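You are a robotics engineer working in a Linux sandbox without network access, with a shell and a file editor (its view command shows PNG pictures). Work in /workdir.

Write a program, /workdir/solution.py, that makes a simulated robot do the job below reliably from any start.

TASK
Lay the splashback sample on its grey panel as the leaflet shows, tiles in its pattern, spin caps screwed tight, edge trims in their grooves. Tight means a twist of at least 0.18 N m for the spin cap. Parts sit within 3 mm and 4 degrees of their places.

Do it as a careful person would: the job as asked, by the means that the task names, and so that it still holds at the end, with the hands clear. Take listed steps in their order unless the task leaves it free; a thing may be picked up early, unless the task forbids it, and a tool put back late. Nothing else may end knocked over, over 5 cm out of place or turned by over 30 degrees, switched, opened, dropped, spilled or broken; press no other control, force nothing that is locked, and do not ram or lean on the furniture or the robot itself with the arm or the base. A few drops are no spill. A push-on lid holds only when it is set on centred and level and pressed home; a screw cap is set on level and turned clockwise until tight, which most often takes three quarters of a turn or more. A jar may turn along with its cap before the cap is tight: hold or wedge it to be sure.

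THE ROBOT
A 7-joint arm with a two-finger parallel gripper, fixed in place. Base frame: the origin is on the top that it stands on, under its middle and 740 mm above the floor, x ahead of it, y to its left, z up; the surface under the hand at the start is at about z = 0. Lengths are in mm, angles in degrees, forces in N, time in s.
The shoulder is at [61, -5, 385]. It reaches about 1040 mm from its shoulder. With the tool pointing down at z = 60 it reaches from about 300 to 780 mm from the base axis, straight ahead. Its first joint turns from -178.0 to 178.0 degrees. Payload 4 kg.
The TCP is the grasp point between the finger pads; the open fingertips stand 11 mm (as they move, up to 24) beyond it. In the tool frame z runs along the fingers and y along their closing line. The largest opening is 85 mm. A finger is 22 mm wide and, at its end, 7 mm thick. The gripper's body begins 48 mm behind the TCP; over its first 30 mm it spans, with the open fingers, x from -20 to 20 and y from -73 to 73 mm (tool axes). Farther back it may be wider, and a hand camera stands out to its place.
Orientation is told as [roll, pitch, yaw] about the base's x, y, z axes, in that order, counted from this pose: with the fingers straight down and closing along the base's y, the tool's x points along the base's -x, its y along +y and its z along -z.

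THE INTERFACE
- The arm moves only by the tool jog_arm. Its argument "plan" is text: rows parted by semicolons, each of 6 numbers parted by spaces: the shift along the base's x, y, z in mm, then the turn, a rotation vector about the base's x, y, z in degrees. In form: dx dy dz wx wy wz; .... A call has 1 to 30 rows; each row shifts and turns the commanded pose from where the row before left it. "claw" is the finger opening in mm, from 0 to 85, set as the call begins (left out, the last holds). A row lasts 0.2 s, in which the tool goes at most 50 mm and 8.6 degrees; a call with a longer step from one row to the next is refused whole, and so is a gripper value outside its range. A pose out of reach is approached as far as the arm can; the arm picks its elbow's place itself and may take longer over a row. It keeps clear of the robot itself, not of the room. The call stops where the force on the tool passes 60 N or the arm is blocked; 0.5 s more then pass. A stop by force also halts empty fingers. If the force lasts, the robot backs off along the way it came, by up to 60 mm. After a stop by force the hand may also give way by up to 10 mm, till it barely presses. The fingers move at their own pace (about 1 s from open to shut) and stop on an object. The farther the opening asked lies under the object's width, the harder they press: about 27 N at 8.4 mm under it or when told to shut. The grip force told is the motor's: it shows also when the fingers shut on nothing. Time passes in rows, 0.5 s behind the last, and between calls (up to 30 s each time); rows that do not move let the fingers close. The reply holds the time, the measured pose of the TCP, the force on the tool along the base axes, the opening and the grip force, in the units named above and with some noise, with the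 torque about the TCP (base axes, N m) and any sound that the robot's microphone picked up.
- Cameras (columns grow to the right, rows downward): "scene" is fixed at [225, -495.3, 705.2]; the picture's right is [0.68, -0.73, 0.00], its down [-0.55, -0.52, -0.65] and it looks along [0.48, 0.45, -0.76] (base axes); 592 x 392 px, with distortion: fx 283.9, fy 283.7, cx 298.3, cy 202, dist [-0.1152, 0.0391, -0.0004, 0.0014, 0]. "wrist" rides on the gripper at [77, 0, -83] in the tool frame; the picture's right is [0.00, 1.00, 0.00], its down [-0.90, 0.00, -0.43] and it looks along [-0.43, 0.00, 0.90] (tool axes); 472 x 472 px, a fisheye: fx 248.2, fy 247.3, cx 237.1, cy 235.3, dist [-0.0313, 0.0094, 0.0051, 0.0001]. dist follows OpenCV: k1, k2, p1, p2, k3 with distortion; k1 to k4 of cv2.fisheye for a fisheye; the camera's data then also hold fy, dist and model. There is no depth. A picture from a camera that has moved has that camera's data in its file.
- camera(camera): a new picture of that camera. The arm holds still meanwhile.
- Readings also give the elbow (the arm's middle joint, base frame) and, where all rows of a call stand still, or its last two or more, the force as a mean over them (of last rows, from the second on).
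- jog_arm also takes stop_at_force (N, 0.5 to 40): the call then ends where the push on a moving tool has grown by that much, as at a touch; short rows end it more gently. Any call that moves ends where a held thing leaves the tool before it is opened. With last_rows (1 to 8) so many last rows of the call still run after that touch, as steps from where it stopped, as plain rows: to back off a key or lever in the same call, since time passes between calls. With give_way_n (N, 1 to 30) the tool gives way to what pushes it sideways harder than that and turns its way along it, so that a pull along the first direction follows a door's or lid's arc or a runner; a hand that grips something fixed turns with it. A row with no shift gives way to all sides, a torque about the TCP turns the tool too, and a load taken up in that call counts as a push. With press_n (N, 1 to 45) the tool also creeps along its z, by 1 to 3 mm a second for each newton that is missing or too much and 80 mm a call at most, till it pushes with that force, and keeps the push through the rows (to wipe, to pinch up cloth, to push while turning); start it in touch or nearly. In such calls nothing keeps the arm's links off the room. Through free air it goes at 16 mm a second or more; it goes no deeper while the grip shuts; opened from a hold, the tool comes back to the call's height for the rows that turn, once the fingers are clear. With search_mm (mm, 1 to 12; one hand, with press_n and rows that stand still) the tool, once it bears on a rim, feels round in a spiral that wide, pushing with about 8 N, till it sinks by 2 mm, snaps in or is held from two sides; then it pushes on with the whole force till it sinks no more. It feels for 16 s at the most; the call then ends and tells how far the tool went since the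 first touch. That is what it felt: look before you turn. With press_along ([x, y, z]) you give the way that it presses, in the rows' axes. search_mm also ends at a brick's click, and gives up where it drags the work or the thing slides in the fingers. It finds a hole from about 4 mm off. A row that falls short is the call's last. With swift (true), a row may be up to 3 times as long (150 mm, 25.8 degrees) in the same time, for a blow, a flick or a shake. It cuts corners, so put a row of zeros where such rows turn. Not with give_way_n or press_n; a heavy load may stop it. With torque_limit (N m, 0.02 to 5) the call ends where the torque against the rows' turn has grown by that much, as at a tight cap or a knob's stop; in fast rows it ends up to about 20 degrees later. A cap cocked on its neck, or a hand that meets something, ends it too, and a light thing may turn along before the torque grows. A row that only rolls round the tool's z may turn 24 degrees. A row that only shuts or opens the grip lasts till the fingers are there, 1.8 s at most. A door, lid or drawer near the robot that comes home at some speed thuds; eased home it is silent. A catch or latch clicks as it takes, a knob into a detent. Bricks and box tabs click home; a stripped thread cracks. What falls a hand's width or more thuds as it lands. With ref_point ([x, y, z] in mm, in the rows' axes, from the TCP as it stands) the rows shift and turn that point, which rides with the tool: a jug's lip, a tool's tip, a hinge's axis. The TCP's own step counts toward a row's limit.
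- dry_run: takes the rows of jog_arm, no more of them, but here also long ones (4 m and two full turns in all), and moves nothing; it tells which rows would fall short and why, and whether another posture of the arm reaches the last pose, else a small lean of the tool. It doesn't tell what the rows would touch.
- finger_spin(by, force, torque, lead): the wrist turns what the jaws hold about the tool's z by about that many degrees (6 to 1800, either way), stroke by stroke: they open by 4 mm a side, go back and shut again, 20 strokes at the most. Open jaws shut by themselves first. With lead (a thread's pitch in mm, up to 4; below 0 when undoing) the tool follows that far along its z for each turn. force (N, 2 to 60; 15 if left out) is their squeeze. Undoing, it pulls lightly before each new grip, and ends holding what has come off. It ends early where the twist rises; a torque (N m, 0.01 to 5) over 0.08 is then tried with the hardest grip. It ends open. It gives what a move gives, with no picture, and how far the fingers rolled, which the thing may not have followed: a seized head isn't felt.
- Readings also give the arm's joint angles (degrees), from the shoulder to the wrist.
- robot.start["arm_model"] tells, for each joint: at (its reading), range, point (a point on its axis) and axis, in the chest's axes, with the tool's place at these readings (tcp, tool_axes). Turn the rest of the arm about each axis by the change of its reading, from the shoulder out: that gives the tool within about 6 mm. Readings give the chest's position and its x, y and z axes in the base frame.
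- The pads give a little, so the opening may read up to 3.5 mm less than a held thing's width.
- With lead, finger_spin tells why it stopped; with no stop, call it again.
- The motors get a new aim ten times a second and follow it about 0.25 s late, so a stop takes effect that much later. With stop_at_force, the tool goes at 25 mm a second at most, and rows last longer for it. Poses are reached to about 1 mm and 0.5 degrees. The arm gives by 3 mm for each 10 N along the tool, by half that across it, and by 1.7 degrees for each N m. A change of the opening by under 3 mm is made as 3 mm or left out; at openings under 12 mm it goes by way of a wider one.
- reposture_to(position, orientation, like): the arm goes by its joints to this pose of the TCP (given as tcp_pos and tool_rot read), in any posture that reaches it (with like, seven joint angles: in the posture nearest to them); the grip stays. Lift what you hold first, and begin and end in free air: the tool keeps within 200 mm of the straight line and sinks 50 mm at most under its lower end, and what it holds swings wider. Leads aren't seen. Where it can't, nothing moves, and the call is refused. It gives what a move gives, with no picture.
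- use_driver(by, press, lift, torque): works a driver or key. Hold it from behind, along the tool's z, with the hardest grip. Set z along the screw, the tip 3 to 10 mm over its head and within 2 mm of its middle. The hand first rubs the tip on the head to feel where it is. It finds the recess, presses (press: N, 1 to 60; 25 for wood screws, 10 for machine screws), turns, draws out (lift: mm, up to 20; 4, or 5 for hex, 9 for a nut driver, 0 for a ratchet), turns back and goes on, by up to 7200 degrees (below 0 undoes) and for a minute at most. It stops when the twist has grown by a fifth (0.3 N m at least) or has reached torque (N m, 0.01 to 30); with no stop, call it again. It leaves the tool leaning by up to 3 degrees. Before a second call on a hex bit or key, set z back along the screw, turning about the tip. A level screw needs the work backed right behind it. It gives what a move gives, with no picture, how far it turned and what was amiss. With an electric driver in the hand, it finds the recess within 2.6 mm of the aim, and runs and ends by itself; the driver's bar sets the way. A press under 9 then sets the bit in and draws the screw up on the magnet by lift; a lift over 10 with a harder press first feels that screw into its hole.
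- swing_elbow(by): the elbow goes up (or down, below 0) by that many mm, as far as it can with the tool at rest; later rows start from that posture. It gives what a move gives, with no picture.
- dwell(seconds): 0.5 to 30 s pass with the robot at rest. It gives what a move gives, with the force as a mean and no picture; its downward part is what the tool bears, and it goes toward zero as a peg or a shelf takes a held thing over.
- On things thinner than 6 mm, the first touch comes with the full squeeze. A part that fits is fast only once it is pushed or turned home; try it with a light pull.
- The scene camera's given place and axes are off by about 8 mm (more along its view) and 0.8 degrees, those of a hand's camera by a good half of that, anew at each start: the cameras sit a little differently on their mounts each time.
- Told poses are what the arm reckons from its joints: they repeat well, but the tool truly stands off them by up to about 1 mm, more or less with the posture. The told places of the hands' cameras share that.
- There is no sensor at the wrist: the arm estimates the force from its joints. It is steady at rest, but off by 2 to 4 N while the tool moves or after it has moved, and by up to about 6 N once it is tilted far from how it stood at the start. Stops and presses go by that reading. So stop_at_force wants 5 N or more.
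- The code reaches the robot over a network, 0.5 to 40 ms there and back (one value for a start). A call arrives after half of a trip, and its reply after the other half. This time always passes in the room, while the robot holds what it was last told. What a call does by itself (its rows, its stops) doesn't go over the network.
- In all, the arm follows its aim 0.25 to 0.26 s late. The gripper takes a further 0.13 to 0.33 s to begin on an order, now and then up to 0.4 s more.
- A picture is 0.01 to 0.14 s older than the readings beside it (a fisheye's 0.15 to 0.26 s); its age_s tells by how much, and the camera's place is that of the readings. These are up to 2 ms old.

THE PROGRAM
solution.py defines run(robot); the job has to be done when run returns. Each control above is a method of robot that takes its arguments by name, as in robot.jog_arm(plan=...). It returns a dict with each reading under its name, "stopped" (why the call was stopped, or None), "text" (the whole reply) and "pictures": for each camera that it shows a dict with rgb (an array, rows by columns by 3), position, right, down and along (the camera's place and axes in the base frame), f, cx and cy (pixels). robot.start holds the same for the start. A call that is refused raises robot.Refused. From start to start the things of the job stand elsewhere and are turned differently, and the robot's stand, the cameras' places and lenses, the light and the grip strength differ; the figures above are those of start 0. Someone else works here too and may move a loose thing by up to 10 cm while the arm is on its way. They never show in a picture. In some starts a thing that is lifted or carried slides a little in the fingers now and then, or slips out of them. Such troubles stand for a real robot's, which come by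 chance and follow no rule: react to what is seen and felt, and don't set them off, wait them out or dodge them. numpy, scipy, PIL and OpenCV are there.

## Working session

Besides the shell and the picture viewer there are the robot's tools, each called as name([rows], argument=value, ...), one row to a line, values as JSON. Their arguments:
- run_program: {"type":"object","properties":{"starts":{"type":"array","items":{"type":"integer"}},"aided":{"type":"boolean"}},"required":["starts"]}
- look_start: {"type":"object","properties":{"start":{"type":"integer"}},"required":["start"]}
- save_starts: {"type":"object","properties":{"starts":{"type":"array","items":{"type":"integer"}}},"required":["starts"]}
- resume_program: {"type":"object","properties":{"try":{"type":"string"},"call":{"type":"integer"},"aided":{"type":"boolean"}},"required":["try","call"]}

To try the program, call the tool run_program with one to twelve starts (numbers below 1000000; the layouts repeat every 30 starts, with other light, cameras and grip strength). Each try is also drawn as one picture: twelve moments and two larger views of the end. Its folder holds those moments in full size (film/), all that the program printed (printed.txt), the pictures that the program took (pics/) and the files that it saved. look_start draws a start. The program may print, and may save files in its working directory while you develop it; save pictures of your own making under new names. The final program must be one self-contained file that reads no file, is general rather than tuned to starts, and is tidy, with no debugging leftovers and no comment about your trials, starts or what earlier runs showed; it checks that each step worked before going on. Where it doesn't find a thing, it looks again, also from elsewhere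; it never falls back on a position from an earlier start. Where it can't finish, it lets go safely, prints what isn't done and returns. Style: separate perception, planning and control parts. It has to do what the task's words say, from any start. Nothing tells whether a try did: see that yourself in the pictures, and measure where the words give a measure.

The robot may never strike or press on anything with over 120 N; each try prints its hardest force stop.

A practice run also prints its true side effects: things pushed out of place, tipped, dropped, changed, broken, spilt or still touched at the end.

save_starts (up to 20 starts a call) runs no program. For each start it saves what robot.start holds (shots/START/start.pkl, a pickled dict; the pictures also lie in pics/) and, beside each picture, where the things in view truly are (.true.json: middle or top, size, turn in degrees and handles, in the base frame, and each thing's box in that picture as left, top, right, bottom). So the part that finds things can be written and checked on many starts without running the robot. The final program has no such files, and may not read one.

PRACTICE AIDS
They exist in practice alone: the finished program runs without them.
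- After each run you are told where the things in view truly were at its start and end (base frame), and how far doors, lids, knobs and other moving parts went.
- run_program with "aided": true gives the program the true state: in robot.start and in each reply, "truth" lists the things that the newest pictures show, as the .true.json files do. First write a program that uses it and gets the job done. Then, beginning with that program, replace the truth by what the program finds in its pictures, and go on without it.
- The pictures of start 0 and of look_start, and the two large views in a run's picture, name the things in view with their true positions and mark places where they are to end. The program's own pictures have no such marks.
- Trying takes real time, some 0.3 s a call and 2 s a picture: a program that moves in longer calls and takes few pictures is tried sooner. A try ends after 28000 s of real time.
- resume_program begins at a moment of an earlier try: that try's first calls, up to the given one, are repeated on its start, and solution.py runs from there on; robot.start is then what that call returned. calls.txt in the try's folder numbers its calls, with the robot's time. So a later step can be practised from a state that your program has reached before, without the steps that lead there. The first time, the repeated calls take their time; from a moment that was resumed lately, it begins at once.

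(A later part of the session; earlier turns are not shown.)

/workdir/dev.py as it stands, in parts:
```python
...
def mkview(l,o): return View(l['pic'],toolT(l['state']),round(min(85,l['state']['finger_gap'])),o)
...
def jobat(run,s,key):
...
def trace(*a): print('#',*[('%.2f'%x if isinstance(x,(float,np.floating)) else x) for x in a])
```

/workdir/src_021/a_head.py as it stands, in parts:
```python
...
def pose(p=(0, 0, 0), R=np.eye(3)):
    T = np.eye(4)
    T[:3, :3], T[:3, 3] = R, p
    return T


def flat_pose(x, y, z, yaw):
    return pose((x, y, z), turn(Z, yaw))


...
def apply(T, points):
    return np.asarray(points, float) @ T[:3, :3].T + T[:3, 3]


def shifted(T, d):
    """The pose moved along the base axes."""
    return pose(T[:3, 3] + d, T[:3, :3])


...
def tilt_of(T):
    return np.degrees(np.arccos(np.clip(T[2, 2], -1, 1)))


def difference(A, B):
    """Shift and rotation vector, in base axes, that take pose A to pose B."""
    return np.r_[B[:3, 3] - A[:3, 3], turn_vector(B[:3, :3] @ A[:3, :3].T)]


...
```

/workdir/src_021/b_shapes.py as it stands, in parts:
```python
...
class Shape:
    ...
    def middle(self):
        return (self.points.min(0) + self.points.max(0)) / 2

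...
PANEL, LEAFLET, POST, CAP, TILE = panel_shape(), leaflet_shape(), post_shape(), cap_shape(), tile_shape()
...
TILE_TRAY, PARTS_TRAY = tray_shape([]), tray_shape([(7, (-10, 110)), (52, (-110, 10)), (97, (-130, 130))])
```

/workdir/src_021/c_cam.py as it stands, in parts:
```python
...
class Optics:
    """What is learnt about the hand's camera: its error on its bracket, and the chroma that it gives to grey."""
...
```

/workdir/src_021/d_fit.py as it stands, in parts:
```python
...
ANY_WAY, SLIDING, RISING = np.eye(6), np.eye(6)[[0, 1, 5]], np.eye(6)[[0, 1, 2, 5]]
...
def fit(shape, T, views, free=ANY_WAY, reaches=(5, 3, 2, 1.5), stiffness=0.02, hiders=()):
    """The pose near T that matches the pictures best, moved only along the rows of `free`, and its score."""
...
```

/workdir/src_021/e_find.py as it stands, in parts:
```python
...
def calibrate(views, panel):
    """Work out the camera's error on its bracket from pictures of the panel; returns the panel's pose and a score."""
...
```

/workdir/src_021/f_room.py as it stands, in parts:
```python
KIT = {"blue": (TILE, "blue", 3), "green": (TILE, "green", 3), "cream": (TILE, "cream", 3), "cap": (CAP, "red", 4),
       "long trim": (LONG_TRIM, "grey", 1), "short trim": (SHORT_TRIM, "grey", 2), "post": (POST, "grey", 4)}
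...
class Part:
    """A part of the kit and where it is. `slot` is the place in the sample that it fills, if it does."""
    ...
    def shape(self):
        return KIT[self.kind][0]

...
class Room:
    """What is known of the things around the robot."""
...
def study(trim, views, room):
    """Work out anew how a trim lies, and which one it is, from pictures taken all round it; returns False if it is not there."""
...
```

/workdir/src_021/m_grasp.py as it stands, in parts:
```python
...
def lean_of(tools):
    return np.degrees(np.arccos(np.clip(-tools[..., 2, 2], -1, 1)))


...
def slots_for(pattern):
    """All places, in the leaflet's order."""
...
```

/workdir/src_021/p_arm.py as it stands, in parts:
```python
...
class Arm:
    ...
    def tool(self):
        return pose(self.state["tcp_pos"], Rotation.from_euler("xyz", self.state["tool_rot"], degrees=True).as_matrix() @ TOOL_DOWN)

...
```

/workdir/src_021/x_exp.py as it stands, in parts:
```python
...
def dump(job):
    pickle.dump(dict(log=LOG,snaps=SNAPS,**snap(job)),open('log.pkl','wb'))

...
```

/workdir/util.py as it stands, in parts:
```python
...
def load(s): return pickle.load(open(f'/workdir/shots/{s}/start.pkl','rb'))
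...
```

View /workdir/v/a.png

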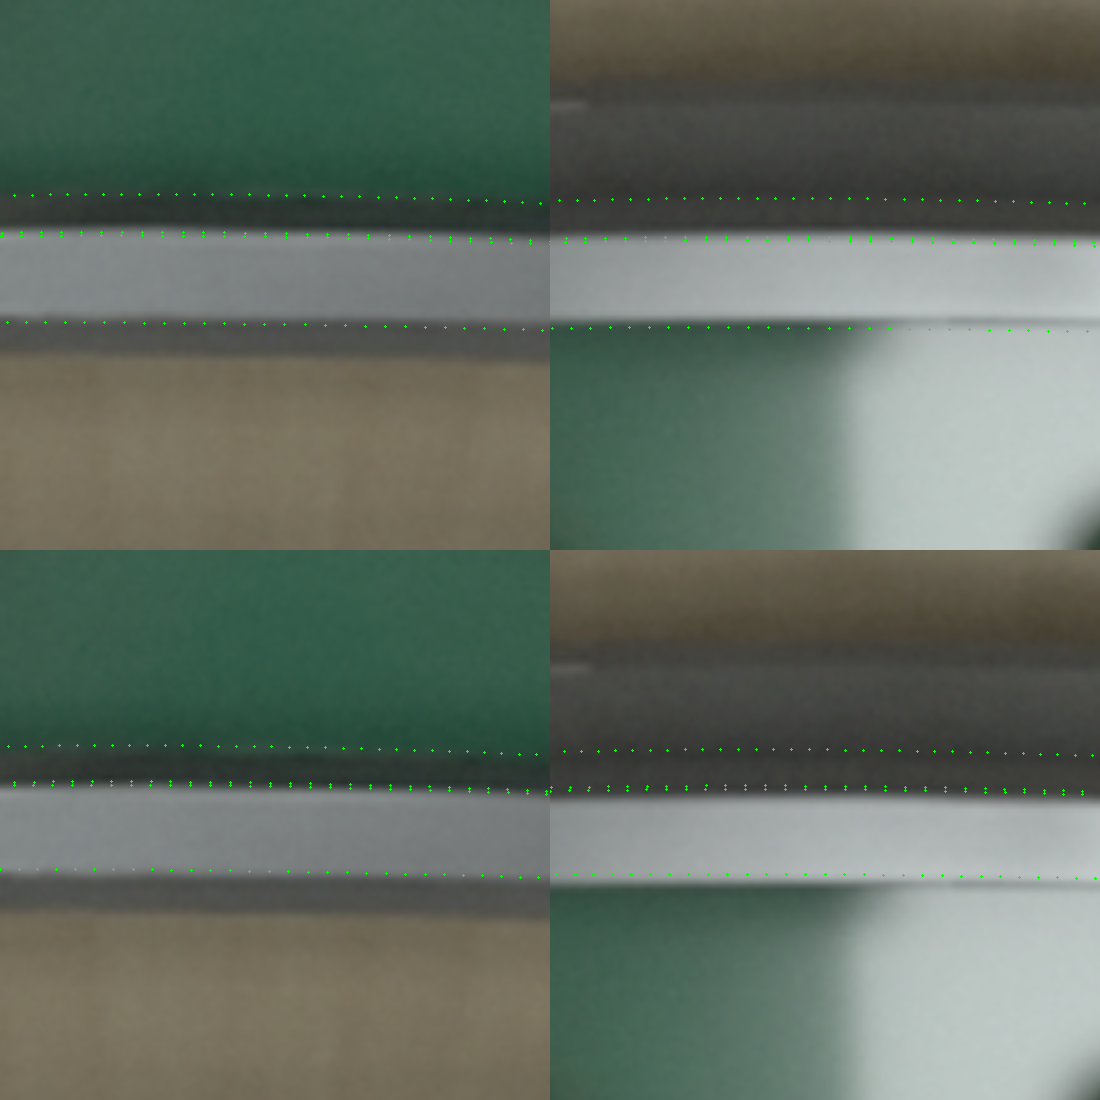

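```bash
cd /workdir && sed -n '/^def calibrate/,/^def find_leaflet/p' src/e_find.py; cat > a10.py <<'EOF'
from dev import *
for s in (198,199,194,187):
    job=jobat('021',s,'far left post'); r=job.room; o=job.arm.optics
    cal=[job.view(i) for i,l in enumerate(job.log) if l['tag']=='cal']
    print(s,difference(np.eye(4),o.mount))
    for v in cal:
        T,sc=fit(PANEL,r.panel,[v],SLIDING,(2,1.5)); d=difference(r.panel,T); print('   ',v.pose[:3,3].round(),round(lean_of(v.tool)),'tool frame',(v.tool[:3,:3].T@d[:3]),'%.2f %.2f'%(d[5],sc))
    for k in range(2):
        P,sc=calibrate(cal,r.panel); print('  again',sc,difference(np.eye(4),o.mount),P[:3,3]); r.panel=P
    sv=[job.view(i) for i,l in enumerate(job.log) if l['tag'].endswith('post')][::3]
    out=[]
    for v in sv:
        T,sc=fit(PANEL,r.panel,[v],SLIDING,(3,2,1.5)); d=difference(r.panel,T)
        if sc>0.5: out.append(np.r_[v.tool[:3,:3].T@d[:3],v.pose[2,3]])
    print('  later',np.array(out).round(1).tolist())
    del job
EOF
python3 a10.py
```

```text
def calibrate(views, panel):
    """Work out the camera's error on its bracket from pictures of the panel; returns the panel's pose and a score."""
    optics, shifts = views[0].optics, lattice(range(-16, 17, 2), range(-16, 17, 2), [0])
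    poses = [panel @ flat_pose(0, 0, z, yaw) for z in range(-12, 13, 4) for yaw in (-1.5, 0, 1.5)]
    fits = [(view, *best_fit(PANEL, search(PANEL, poses, shifts, [view], 2, points=150), [view])) for view in views]
    seen = [(view, inverse(view.pose) @ T) for view, T, score in fits if score > SURE]
    if not seen:
        return panel, 0.0

    def misfit(x):
        errors = [difference(view.told @ nudged(np.eye(4), x) @ T, nudged(panel, x[6:] @ SLIDING)) for view, T in seen]
        return np.r_[np.ravel(errors * np.array([1, 1, 1, 2, 2, 2])), x[:6] / [4, 4, 8, 0.5, 0.5, 0.5]]

    def relatives(x):
        return [inverse(view.told @ nudged(mount, x)) @ nudged(panel, x[6:] @ SLIDING) for view, _ in seen]

    x = least_squares(misfit, np.zeros(9), loss="soft_l1").x
    mount, panel = nudged(np.eye(4), x), nudged(panel, x[6:] @ SLIDING)
    x, score = adjust(PANEL, [view for view, _ in seen], relatives, np.r_[0.2, 0.2, 0.05, 5, 5, 5, 0, 0, 0], (4, 3, 2, 1.5))
    optics.mount = nudged(mount, x)
    return nudged(panel, x[6:] @ SLIDING), score


def find_leaflet(views, panel):
198 [ 1.63  9.7   2.02  0.37  0.49 -0.35]
    [375. 112. 191.] 0 tool frame [ 0.04  0.17 -0.  ] 0.04 0.67
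    [342. 107. 190.] 0 tool frame [ 0.15 -0.05 -0.  ] 0.01 0.75
    [338. 164. 190.] 0 tool frame [-0.11 -0.09  0.  ] -0.01 0.74
    [330. 209. 191.] 0 tool frame [-0.25  0.38 -0.  ] -0.04 0.69
    [274. 200. 190.] 0 tool frame [ 0.31 -0.29  0.  ] -0.05 0.66
  again 0.6871155717205046 [ 1.64  9.71  2.02  0.37  0.49 -0.35] [321.8  154.47  24.  ]
  again 0.6874597992386561 [ 1.64  9.7   2.02  0.37  0.49 -0.35] [321.8  154.47  24.  ]
  later [[-1.3, 2.4, 0.0, 211.9], [0.1, 0.6, -0.0, 177.1], [0.0, 0.2, -0.0, 174.8], [0.5, -0.8, 0.0, 178.1], [-0.7, 0.0, 0.0, 161.2], [-0.7, -0.2, 0.0, 191.2], [-1.2, -1.3, -0.0, 211.7], [-0.3, -0.2, 0.0, 176.5], [-0.1, -0.3, -0.0, 177.2]]
199 [ 0.92  1.99 -2.14 -0.31  0.37  0.38]
    [336. 111. 192.] 0 tool frame [0.14 0.07 0.  ] 0.09 0.66
    [378. 165. 192.] 0 tool frame [-0.25 -0.1  -0.  ] -0.01 0.73
    [358. 170. 192.] 0 tool frame [ 0.03 -0.   -0.  ] 0.01 0.75
    [321. 214. 192.] 0 tool frame [ 0.12 -0.01  0.  ] -0.02 0.76
    [343. 233. 192.] 0 tool frame [-0.07  0.11  0.  ] -0.13 0.61
  again 0.7107917021054083 [ 0.9   2.   -2.13 -0.31  0.37  0.38] [337.37 172.43  24.  ]
  again 0.7109156952390696 [ 0.91  2.   -2.13 -0.31  0.37  0.38] [337.37 172.43  24.  ]
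  later [[2.1, 1.0, 0.0, 213.3], [-0.6, -0.6, -0.0, 179.0], [-0.8, -0.4, 0.0, 175.9], [-0.5, -0.6, 0.0, 162.3], [0.0, -0.3, -0.0, 193.3], [1.1, -3.5, -0.2, 180.8], [-0.1, -0.0, 0.0, 135.4], [0.5, -0.1, -0.1, 165.2], [-0.2, -0.0, 0.0, 163.5]]
194 [ 1.68 -5.83 -8.91  0.46 -0.01  0.08]
    [363. 170. 194.] 0 tool frame [-0.07  0.1   0.  ] -0.01 0.66
    [347. 186. 195.] 0 tool frame [ 0.07 -0.09 -0.  ] -0.00 0.74
    [386. 222. 194.] 0 tool frame [-0.11  0.07  0.  ] -0.04 0.73
    [339. 252. 195.] 0 tool frame [ 0.08 -0.1  -0.  ] 0.02 0.77
    [350. 271. 195.] 0 tool frame [0.02 0.1  0.  ] -0.05 0.71
  again 0.7334398698124355 [ 1.68 -5.82 -8.91  0.46 -0.01  0.08] [357.36 226.26  24.  ]
  again 0.7335443508564672 [ 1.68 -5.84 -8.91  0.46 -0.01  0.08] [357.36 226.26  24.  ]
  later [[-1.0, -0.0, 0.0, 181.2], [-0.8, 0.1, 0.0, 178.7], [-0.6, -1.7, 0.1, 176.8], [-0.7, 0.1, 0.1, 150.7], [-0.6, -0.0, 0.0, 195.7], [-0.4, -1.7, 0.1, 182.0], [-0.3, 1.7, 0.3, 174.1], [-0.3, -0.1, -0.0, 182.1], [-0.8, 0.4, 0.0, 176.5]]
187 [ 0.29  2.39 -4.94  0.13  0.19 -0.22]
    [436.   4. 195.] 0 tool frame [ 0.15 -0.15  0.  ] 0.04 0.66
    [408.   3. 194.] 0 tool frame [-0.12  0.19  0.  ] 0.00 0.76
    [407.  59. 194.] 0 tool frame [ 0.02 -0.07  0.  ] 0.00 0.74
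    [419.  72. 194.] 0 tool frame [-0.03  0.02  0.  ] 0.01 0.74
    [349.  87. 195.] 0 tool frame [-0.   -0.05 -0.  ] -0.00 0.72
  again 0.7375252590505262 [ 0.29  2.39 -4.94  0.13  0.19 -0.22] [392.91  44.77  24.  ]
  again 0.7383631464563695 [ 0.29  2.39 -4.93  0.13  0.18 -0.22] [392.91  44.77  24.  ]
  later [[-0.3, 0.5, 0.0, 215.5], [-0.1, 0.0, 0.0, 181.3], [-0.2, -0.1, -0.0, 181.8], [0.7, -0.5, 0.0, 182.8], [-0.1, -0.3, 0.0, 165.3], [0.2, -0.3, 0.0, 196.2], [-0.7, -0.7, 0.0, 196.4], [-0.3, 0.0, 0.0, 150.5], [-0.7, -1.6, 0.0, 207.1], [0.3, -0.3, -0.0, 224.9], [-0.6, -0.0, 0.0, 185.8], [0.2, -0.2, 0.0, 244.4], [-0.4, -0.2, -1.0, 203.1], [-0.2, -1.1, -0.0, 207.0], [-0.2, -0.5, 0.0, 181.3], [-0.4, -0.2, 0.0, 180.6]]
```

```bash
cd /workdir && cat > mkex.py <<'EOF'
# collect all examinations of trims of a run: (start, kind, T-ish, four pictures)
import sys,re,glob,pickle,os
from dev import *
run=sys.argv[1]; out=pickle.load(open('exams.pkl','rb')) if os.path.exists('exams.pkl') else {}
for d in sorted(glob.glob(f'runs/{run}_start*')):
    s=int(d.split('start')[1]); R=pickle.load(open(d+'/log.pkl','rb')); last=None; key=None
    for line in open(d+'/trace.txt'):
        if line.startswith('   pic'): last=int(line.split()[1])
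        if line.startswith('# ====='): key=int(line.split()[-1])
        m=re.match(r'# examined (long|short) trim (True|False) \S+ \[(.*?)\] (\S+) (.*)',line)
        if m:
            S=R['snaps'][key]
            log=[dict(pic=l['pic'],state=l['state']) for l in R['log'][last-3:last+1]]
            out[run,s,last]=dict(kind=m[1]+' trim',ok=m[2]=='True',middle=np.array(m[3].split(),float),tilt=float(m[4]),true=m[5],S=S,log=log)
    del R
pickle.dump(out,open('exams.pkl','wb')); print(len(out))
EOF
python3 mkex.py 021; ls -la exams.pkl; cat > a11.py <<'EOF'
from dev import *
E=pickle.load(open('exams.pkl','rb'))
def exam(e):
    S=e['S']; r=Room(); r.panel,r.leaflet,r.unexplored=S['panel'],S['leaflet'],0.0; r.trays=list(zip((TILE_TRAY,PARTS_TRAY),S['trays']))
    o=Optics(); o.mount,o.grey=S['mount'],S['grey']; V=[mkview(l,o) for l in e['log']]
    slots=slots_for({(i,j):'green' for i in (-1,0,1) for j in (-1,0,1)})
    for k,T,sc,sl in S['parts']:
        if 'trim' not in k or sl:
            p=Part(k,T,sc); p.slot=next((x for x in slots if x.name==sl),None); p.doubtful=False; r.parts.append(p)
    d=V[2].pose[:3,3]-V[0].pose[:3,3]; yaw=np.degrees(np.arctan2(d[1],d[0]))
    cand=[(k,T) for k,T,sc,sl in S['parts'] if k==e['kind'] and np.linalg.norm(apply(T,KIT[k][0].middle)-e['middle'])<30]
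    if cand: T=cand[0][1]
    else:
        sl=min([x for x in slots if x.kind==e['kind']],key=lambda x:np.linalg.norm((r.panel@x.local)[:3,3]-e['middle']))
        T=r.panel@sl.local if np.linalg.norm((r.panel@sl.local)[:2,3]-e['middle'][:2])<20 else flat_pose(*e['middle'][:2],e['middle'][2]-12.5,yaw)
    p=Part(e['kind'],T,0.5); p.doubtful=False; r.parts.append(p)
    return r,p,V
if __name__=='__main__':
  for k,e in E.items():
    if not e['ok']: continue
    r,p,V=exam(e); ok=study(p,V,r)
    if not ok: print(k,'NO'); continue
    row=[]
    for dz in (-7.5,-5,-2.5,0,2.5,5,7.5):
        G=shifted(p.T,Z*dz); row.append(np.mean([fit(p.shape.ends,G,[v],SLIDING,(3,2,1.5),np.array([.3,.3,30]))[1] for v in V[1::2]]))
    print(k[1:],e['kind'][0],'z %.1f t%.0f'%(p.middle[2],tilt_of(p.T)),np.array(row),np.argmax(row)-3,e['true'][:32],flush=True)
EOF
python3 a11.py
```

```text
106
-rw-r--r-- 1 agent agent 284213829 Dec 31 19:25 exams.pkl
(187, 210) s z 22.5 t0 [0.29 0.35 0.42 0.69 0.42 0.31 0.22] 0 T[661.0, -211.0, 23.0] y45 t0
(187, 214) l z 22.5 t0 [0.28 0.32 0.49 0.62 0.46 0.34 0.23] 0 None
(187, 218) s z 22.5 t0 [0.3  0.34 0.45 0.66 0.5  0.29 0.21] 0 T[683.0, -125.0, 23.0] y45 t0
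(187, 231) l z 31.5 t0 [0.3  0.34 0.5  0.62 0.54 0.43 0.38] 0 None
(187, 242) s z 31.5 t0 [0.25 0.42 0.5  0.64 0.43 0.34 0.23] 0 T[276.0, 155.0, 32.0] y-134 t0
(187, 253) s z 31.5 t0 [0.25 0.3  0.47 0.63 0.45 0.32 0.27] 0 T[508.0, -68.0, 32.0] y46 t0
('021', 187, 264) NO
('021', 187, 268) NO
('021', 187, 272) NO
('021', 190, 292) NO
(190, 303) l z 31.5 t0 [0.31 0.33 0.51 0.61 0.53 0.43 0.37] 0 None
(190, 311) s z 22.5 t0 [0.3  0.32 0.45 0.71 0.47 0.29 0.21] 0 T[663.0, -52.0, 23.0] y40 t0
(190, 315) s z 22.5 t0 [0.28 0.39 0.5  0.66 0.42 0.28 0.17] 0 T[611.0, -155.0, 23.0] y40 t0
(190, 326) s z 31.5 t0 [0.21 0.38 0.47 0.58 0.39 0.23 0.19] 0 T[235.0, 281.0, 32.0] y46 t0
(190, 337) s z 31.5 t0 [0.23 0.24 0.43 0.64 0.46 0.34 0.18] 0 T[466.0, 58.0, 32.0] y46 t0
('021', 190, 344) NO
('021', 190, 348) NO
('021', 190, 352) NO
(191, 181) l z 6.0 t90 [0.29 0.34 0.53 0.73 0.47 0.18 0.15] 0 None
(191, 185) s z 22.5 t0 [0.3  0.33 0.51 0.7  0.45 0.28 0.2 ] 0 T[442.0, -232.0, 23.0] y-3 t0
(191, 189) s z 21.5 t0 [0.3  0.32 0.53 0.68 0.44 0.27 0.23] 0 T[375.0, -294.0, 21.0] y-179 t0
(191, 204) l z 31.5 t0 [0.31 0.34 0.51 0.57 0.56 0.48 0.36] 0 None
(191, 215) s z 31.5 t0 [0.24 0.3  0.43 0.58 0.37 0.3  0.25] 0 T[343.0, 269.0, 32.0] y-1 t0
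(191, 226) s z 31.5 t0 [0.22 0.25 0.44 0.64 0.44 0.32 0.25] 0 T[339.0, -51.0, 32.0] y-1 t0
('021', 191, 233) NO
('021', 191, 237) NO
(191, 241) s z 31.6 t5 [0.24 0.33 0.42 0.51 0.38 0.27 0.22] 0 T[339.0, -51.0, 32.0] y-1 t0
(194, 500) l z 22.5 t0 [0.25 0.26 0.46 0.59 0.39 0.21 0.16] 0 None
(194, 504) s z 22.5 t0 [0.25 0.25 0.38 0.59 0.37 0.27 0.14] 0 T[440.0, -146.0, 23.0] y4 t0
(194, 515) l z 31.5 t0 [0.26 0.22 0.39 0.49 0.45 0.38 0.33] 0 None
(194, 526) s z 31.5 t0 [0.25 0.26 0.48 0.61 0.43 0.3  0.16] 0 T[342.0, 387.0, 32.0] y5 t0
(194, 560) s z 22.5 t0 [0.27 0.27 0.43 0.63 0.42 0.25 0.17] 0 T[343.0, -198.0, 23.0] y4 t0
(194, 571) s z 31.5 t0 [0.19 0.18 0.44 0.51 0.36 0.24 0.17] 0 T[372.0, 67.0, 32.0] y5 t0
('021', 194, 578) NO
('021', 194, 582) NO
('021', 194, 586) NO
(195, 167) l z 22.5 t0 [0.3  0.32 0.44 0.62 0.43 0.25 0.18] 0 None
(195, 171) s z 22.5 t0 [0.29 0.29 0.42 0.68 0.43 0.27 0.17] 0 T[341.0, -227.0, 23.0] y-5 t0
(195, 175) s z 22.5 t0 [0.28 0.28 0.45 0.66 0.43 0.28 0.16] 0 T[445.0, -190.0, 23.0] y-5 t0
(195, 186) l z 31.5 t0 [0.27 0.27 0.43 0.51 0.47 0.42 0.33] 0 None
(195, 197) s z 31.5 t0 [0.22 0.22 0.44 0.55 0.39 0.28 0.16] 0 T[368.0, 326.0, 32.0] y0 t0
(195, 210) s z 31.5 t0 [0.17 0.4  0.42 0.53 0.37 0.28 0.17] 0 T[367.0, 6.0, 32.0] y180 t0
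('021', 195, 217) NO
('021', 195, 221) NO
(195, 225) s z 32.0 t6 [0.18 0.28 0.35 0.41 0.31 0.22 0.2 ] 0 T[367.0, 6.0, 32.0] y180 t0
(197, 147) s z 26.2 t48 [0.13 0.18 0.19 0.19 0.2  0.17 0.18] 1 None
(197, 192) l z 22.5 t0 [0.23 0.29 0.47 0.62 0.42 0.25 0.2 ] 0 None
(197, 203) l z 31.5 t0 [0.27 0.29 0.45 0.56 0.46 0.46 0.36] 0 None
(197, 215) s z 22.5 t0 [0.24 0.39 0.57 0.54 0.4  0.31 0.23] -1 T[288.0, -210.0, 21.0] y-179 t0
(197, 219) s z 22.5 t0 [0.24 0.29 0.44 0.64 0.45 0.4  0.22] 0 T[431.0, -185.0, 23.0] y-1 t0
(197, 230) s z 31.5 t0 [0.25 0.24 0.48 0.61 0.44 0.32 0.23] 0 T[365.0, 313.0, 32.0] y0 t0
(197, 238) s z 15.0 t90 [0.19 0.31 0.51 0.65 0.42 0.37 0.17] 0 T[315.0, -147.0, 15.0] y-127 t90
(197, 253) s z 31.5 t0 [0.24 0.27 0.43 0.62 0.39 0.31 0.21] 0 T[362.0, -8.0, 32.0] y0 t0
('021', 197, 262) NO
('021', 197, 266) NO
('021', 197, 270) NO
(198, 194) l z 27.5 t0 [0.66 0.65 0.6  0.57 0.43 0.31 0.15] -3 None
(198, 198) s z 27.5 t0 [0.47 0.59 0.42 0.32 0.18 0.13 0.14] -2 T[653.0, -23.0, 23.0] y44 t0
(198, 205) s z 27.5 t0 [0.5  0.59 0.43 0.32 0.2  0.11 0.09] -2 T[653.0, -23.0, 23.0] y44 t0
(198, 209) s z 27.5 t0 [0.49 0.6  0.41 0.26 0.15 0.11 0.07] -2 T[615.0, -124.0, 23.0] y44 t0
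(198, 213) l z 27.5 t0 [0.5  0.62 0.41 0.27 0.19 0.15 0.09] -2 None
(198, 220) l z 27.5 t0 [0.54 0.63 0.44 0.27 0.19 0.14 0.1 ] -2 None
(198, 227) s z 27.5 t0 [0.52 0.6  0.4  0.29 0.15 0.12 0.13] -2 T[653.0, -23.0, 23.0] y44 t0
(198, 231) l z 22.5 t0 [0.33 0.48 0.52 0.59 0.42 0.27 0.2 ] 0 None
(198, 242) l z 36.5 t0 [0.43 0.54 0.54 0.48 0.37 0.33 0.21] -1 None
('021', 198, 256) NO
(198, 265) s z 27.5 t0 [0.49 0.57 0.42 0.33 0.17 0.1  0.15] -2 T[653.0, -23.0, 23.0] y44 t0
(198, 275) s z 27.5 t0 [0.44 0.61 0.41 0.32 0.15 0.12 0.07] -2 T[653.0, -23.0, 23.0] y44 t0
(198, 293) s z 27.5 t0 [0.47 0.59 0.41 0.33 0.17 0.11 0.14] -2 T[653.0, -23.0, 23.0] y44 t0
(198, 299) s z 27.5 t0 [0.5  0.61 0.42 0.26 0.15 0.11 0.09] -2 T[615.0, -124.0, 23.0] y44 t0
(199, 181) s z 21.5 t180 [0.29 0.37 0.4  0.36 0.22 0.21 0.19] -1 T[304.0, -126.0, 21.0] y90 t0
(199, 185) l z 27.5 t0 [0.52 0.67 0.45 0.3  0.24 0.19 0.16] -2 None
(199, 189) s z 21.5 t0 [0.28 0.33 0.51 0.56 0.46 0.32 0.2 ] 0 T[480.0, -245.0, 21.0] y-8 t0
(199, 196) l z 22.5 t0 [0.29 0.35 0.51 0.6  0.41 0.27 0.2 ] 0 None
(199, 207) l z 31.5 t0 [0.31 0.31 0.5  0.58 0.56 0.5  0.34] 0 None
(199, 218) s z 31.5 t0 [0.27 0.28 0.47 0.58 0.43 0.36 0.27] 0 T[350.0, 333.0, 32.0] y-4 t0
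('021', 199, 238) NO
('021', 199, 242) NO
(199, 261) s z 36.5 t180 [0.23 0.26 0.47 0.56 0.37 0.32 0.24] 0 T[340.0, 12.0, 36.0] y175 t180
(199, 265) s z 36.5 t180 [0.3  0.3  0.45 0.61 0.5  0.38 0.37] 0 T[340.0, 12.0, 36.0] y175 t180
(199, 271) s z 36.5 t180 [0.29 0.3  0.39 0.6  0.48 0.38 0.36] 0 T[340.0, 12.0, 36.0] y175 t180
(199, 275) s z 36.5 t180 [0.23 0.27 0.44 0.59 0.47 0.39 0.32] 0 T[340.0, 12.0, 36.0] y175 t180
(199, 281) s z 36.5 t180 [0.29 0.35 0.49 0.66 0.46 0.43 0.34] 0 T[268.0, 18.0, 36.0] y175 t180
(199, 296) s z 36.5 t0 [0.42 0.63 0.45 0.36 0.27 0.22 0.18] -2 T[325.0, 13.0, 32.0] y175 t0
(199, 307) s z 31.5 t0 [0.3  0.3  0.47 0.62 0.46 0.38 0.22] 0 T[325.0, 13.0, 32.0] y176 t0
('021', 199, 314) NO
('021', 199, 318) NO
('021', 199, 322) NO
(202, 180) l z 22.5 t0 [0.29 0.36 0.48 0.66 0.42 0.25 0.19] 0 None
(202, 184) s z 21.5 t0 [0.23 0.41 0.5  0.64 0.43 0.29 0.13] 0 T[540.0, -352.0, 21.0] y-172 t0
(202, 188) s z 22.5 t0 [0.28 0.31 0.5  0.69 0.42 0.28 0.17] 0 T[432.0, -301.0, 23.0] y-3 t0
(202, 199) l z 31.5 t0 [0.27 0.33 0.47 0.5  0.48 0.43 0.36] 0 None
(202, 210) s z 31.5 t0 [0.22 0.4  0.5  0.59 0.45 0.23 0.17] 0 T[346.0, 224.0, 32.0] y1 t0
(202, 221) s z 31.5 t0 [0.23 0.52 0.52 0.63 0.45 0.27 0.18] 0 T[351.0, -97.0, 32.0] y1 t0
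('021', 202, 228) NO
('021', 202, 232) NO
('021', 202, 236) NO
```

```bash
cd /workdir && wc -l src/*.py
```

```text
    90 src/a_head.py
   278 src/b_shapes.py
   107 src/c_cam.py
    87 src/d_fit.py
   136 src/e_find.py
   412 src/f_room.py
    71 src/k_kin.py
    93 src/l_route.py
   171 src/m_grasp.py
   268 src/n_plan.py
   136 src/p_arm.py
   493 src/r_job.py
    64 src/x_exp.py
     9 src/z_run.py
  2415 total
```

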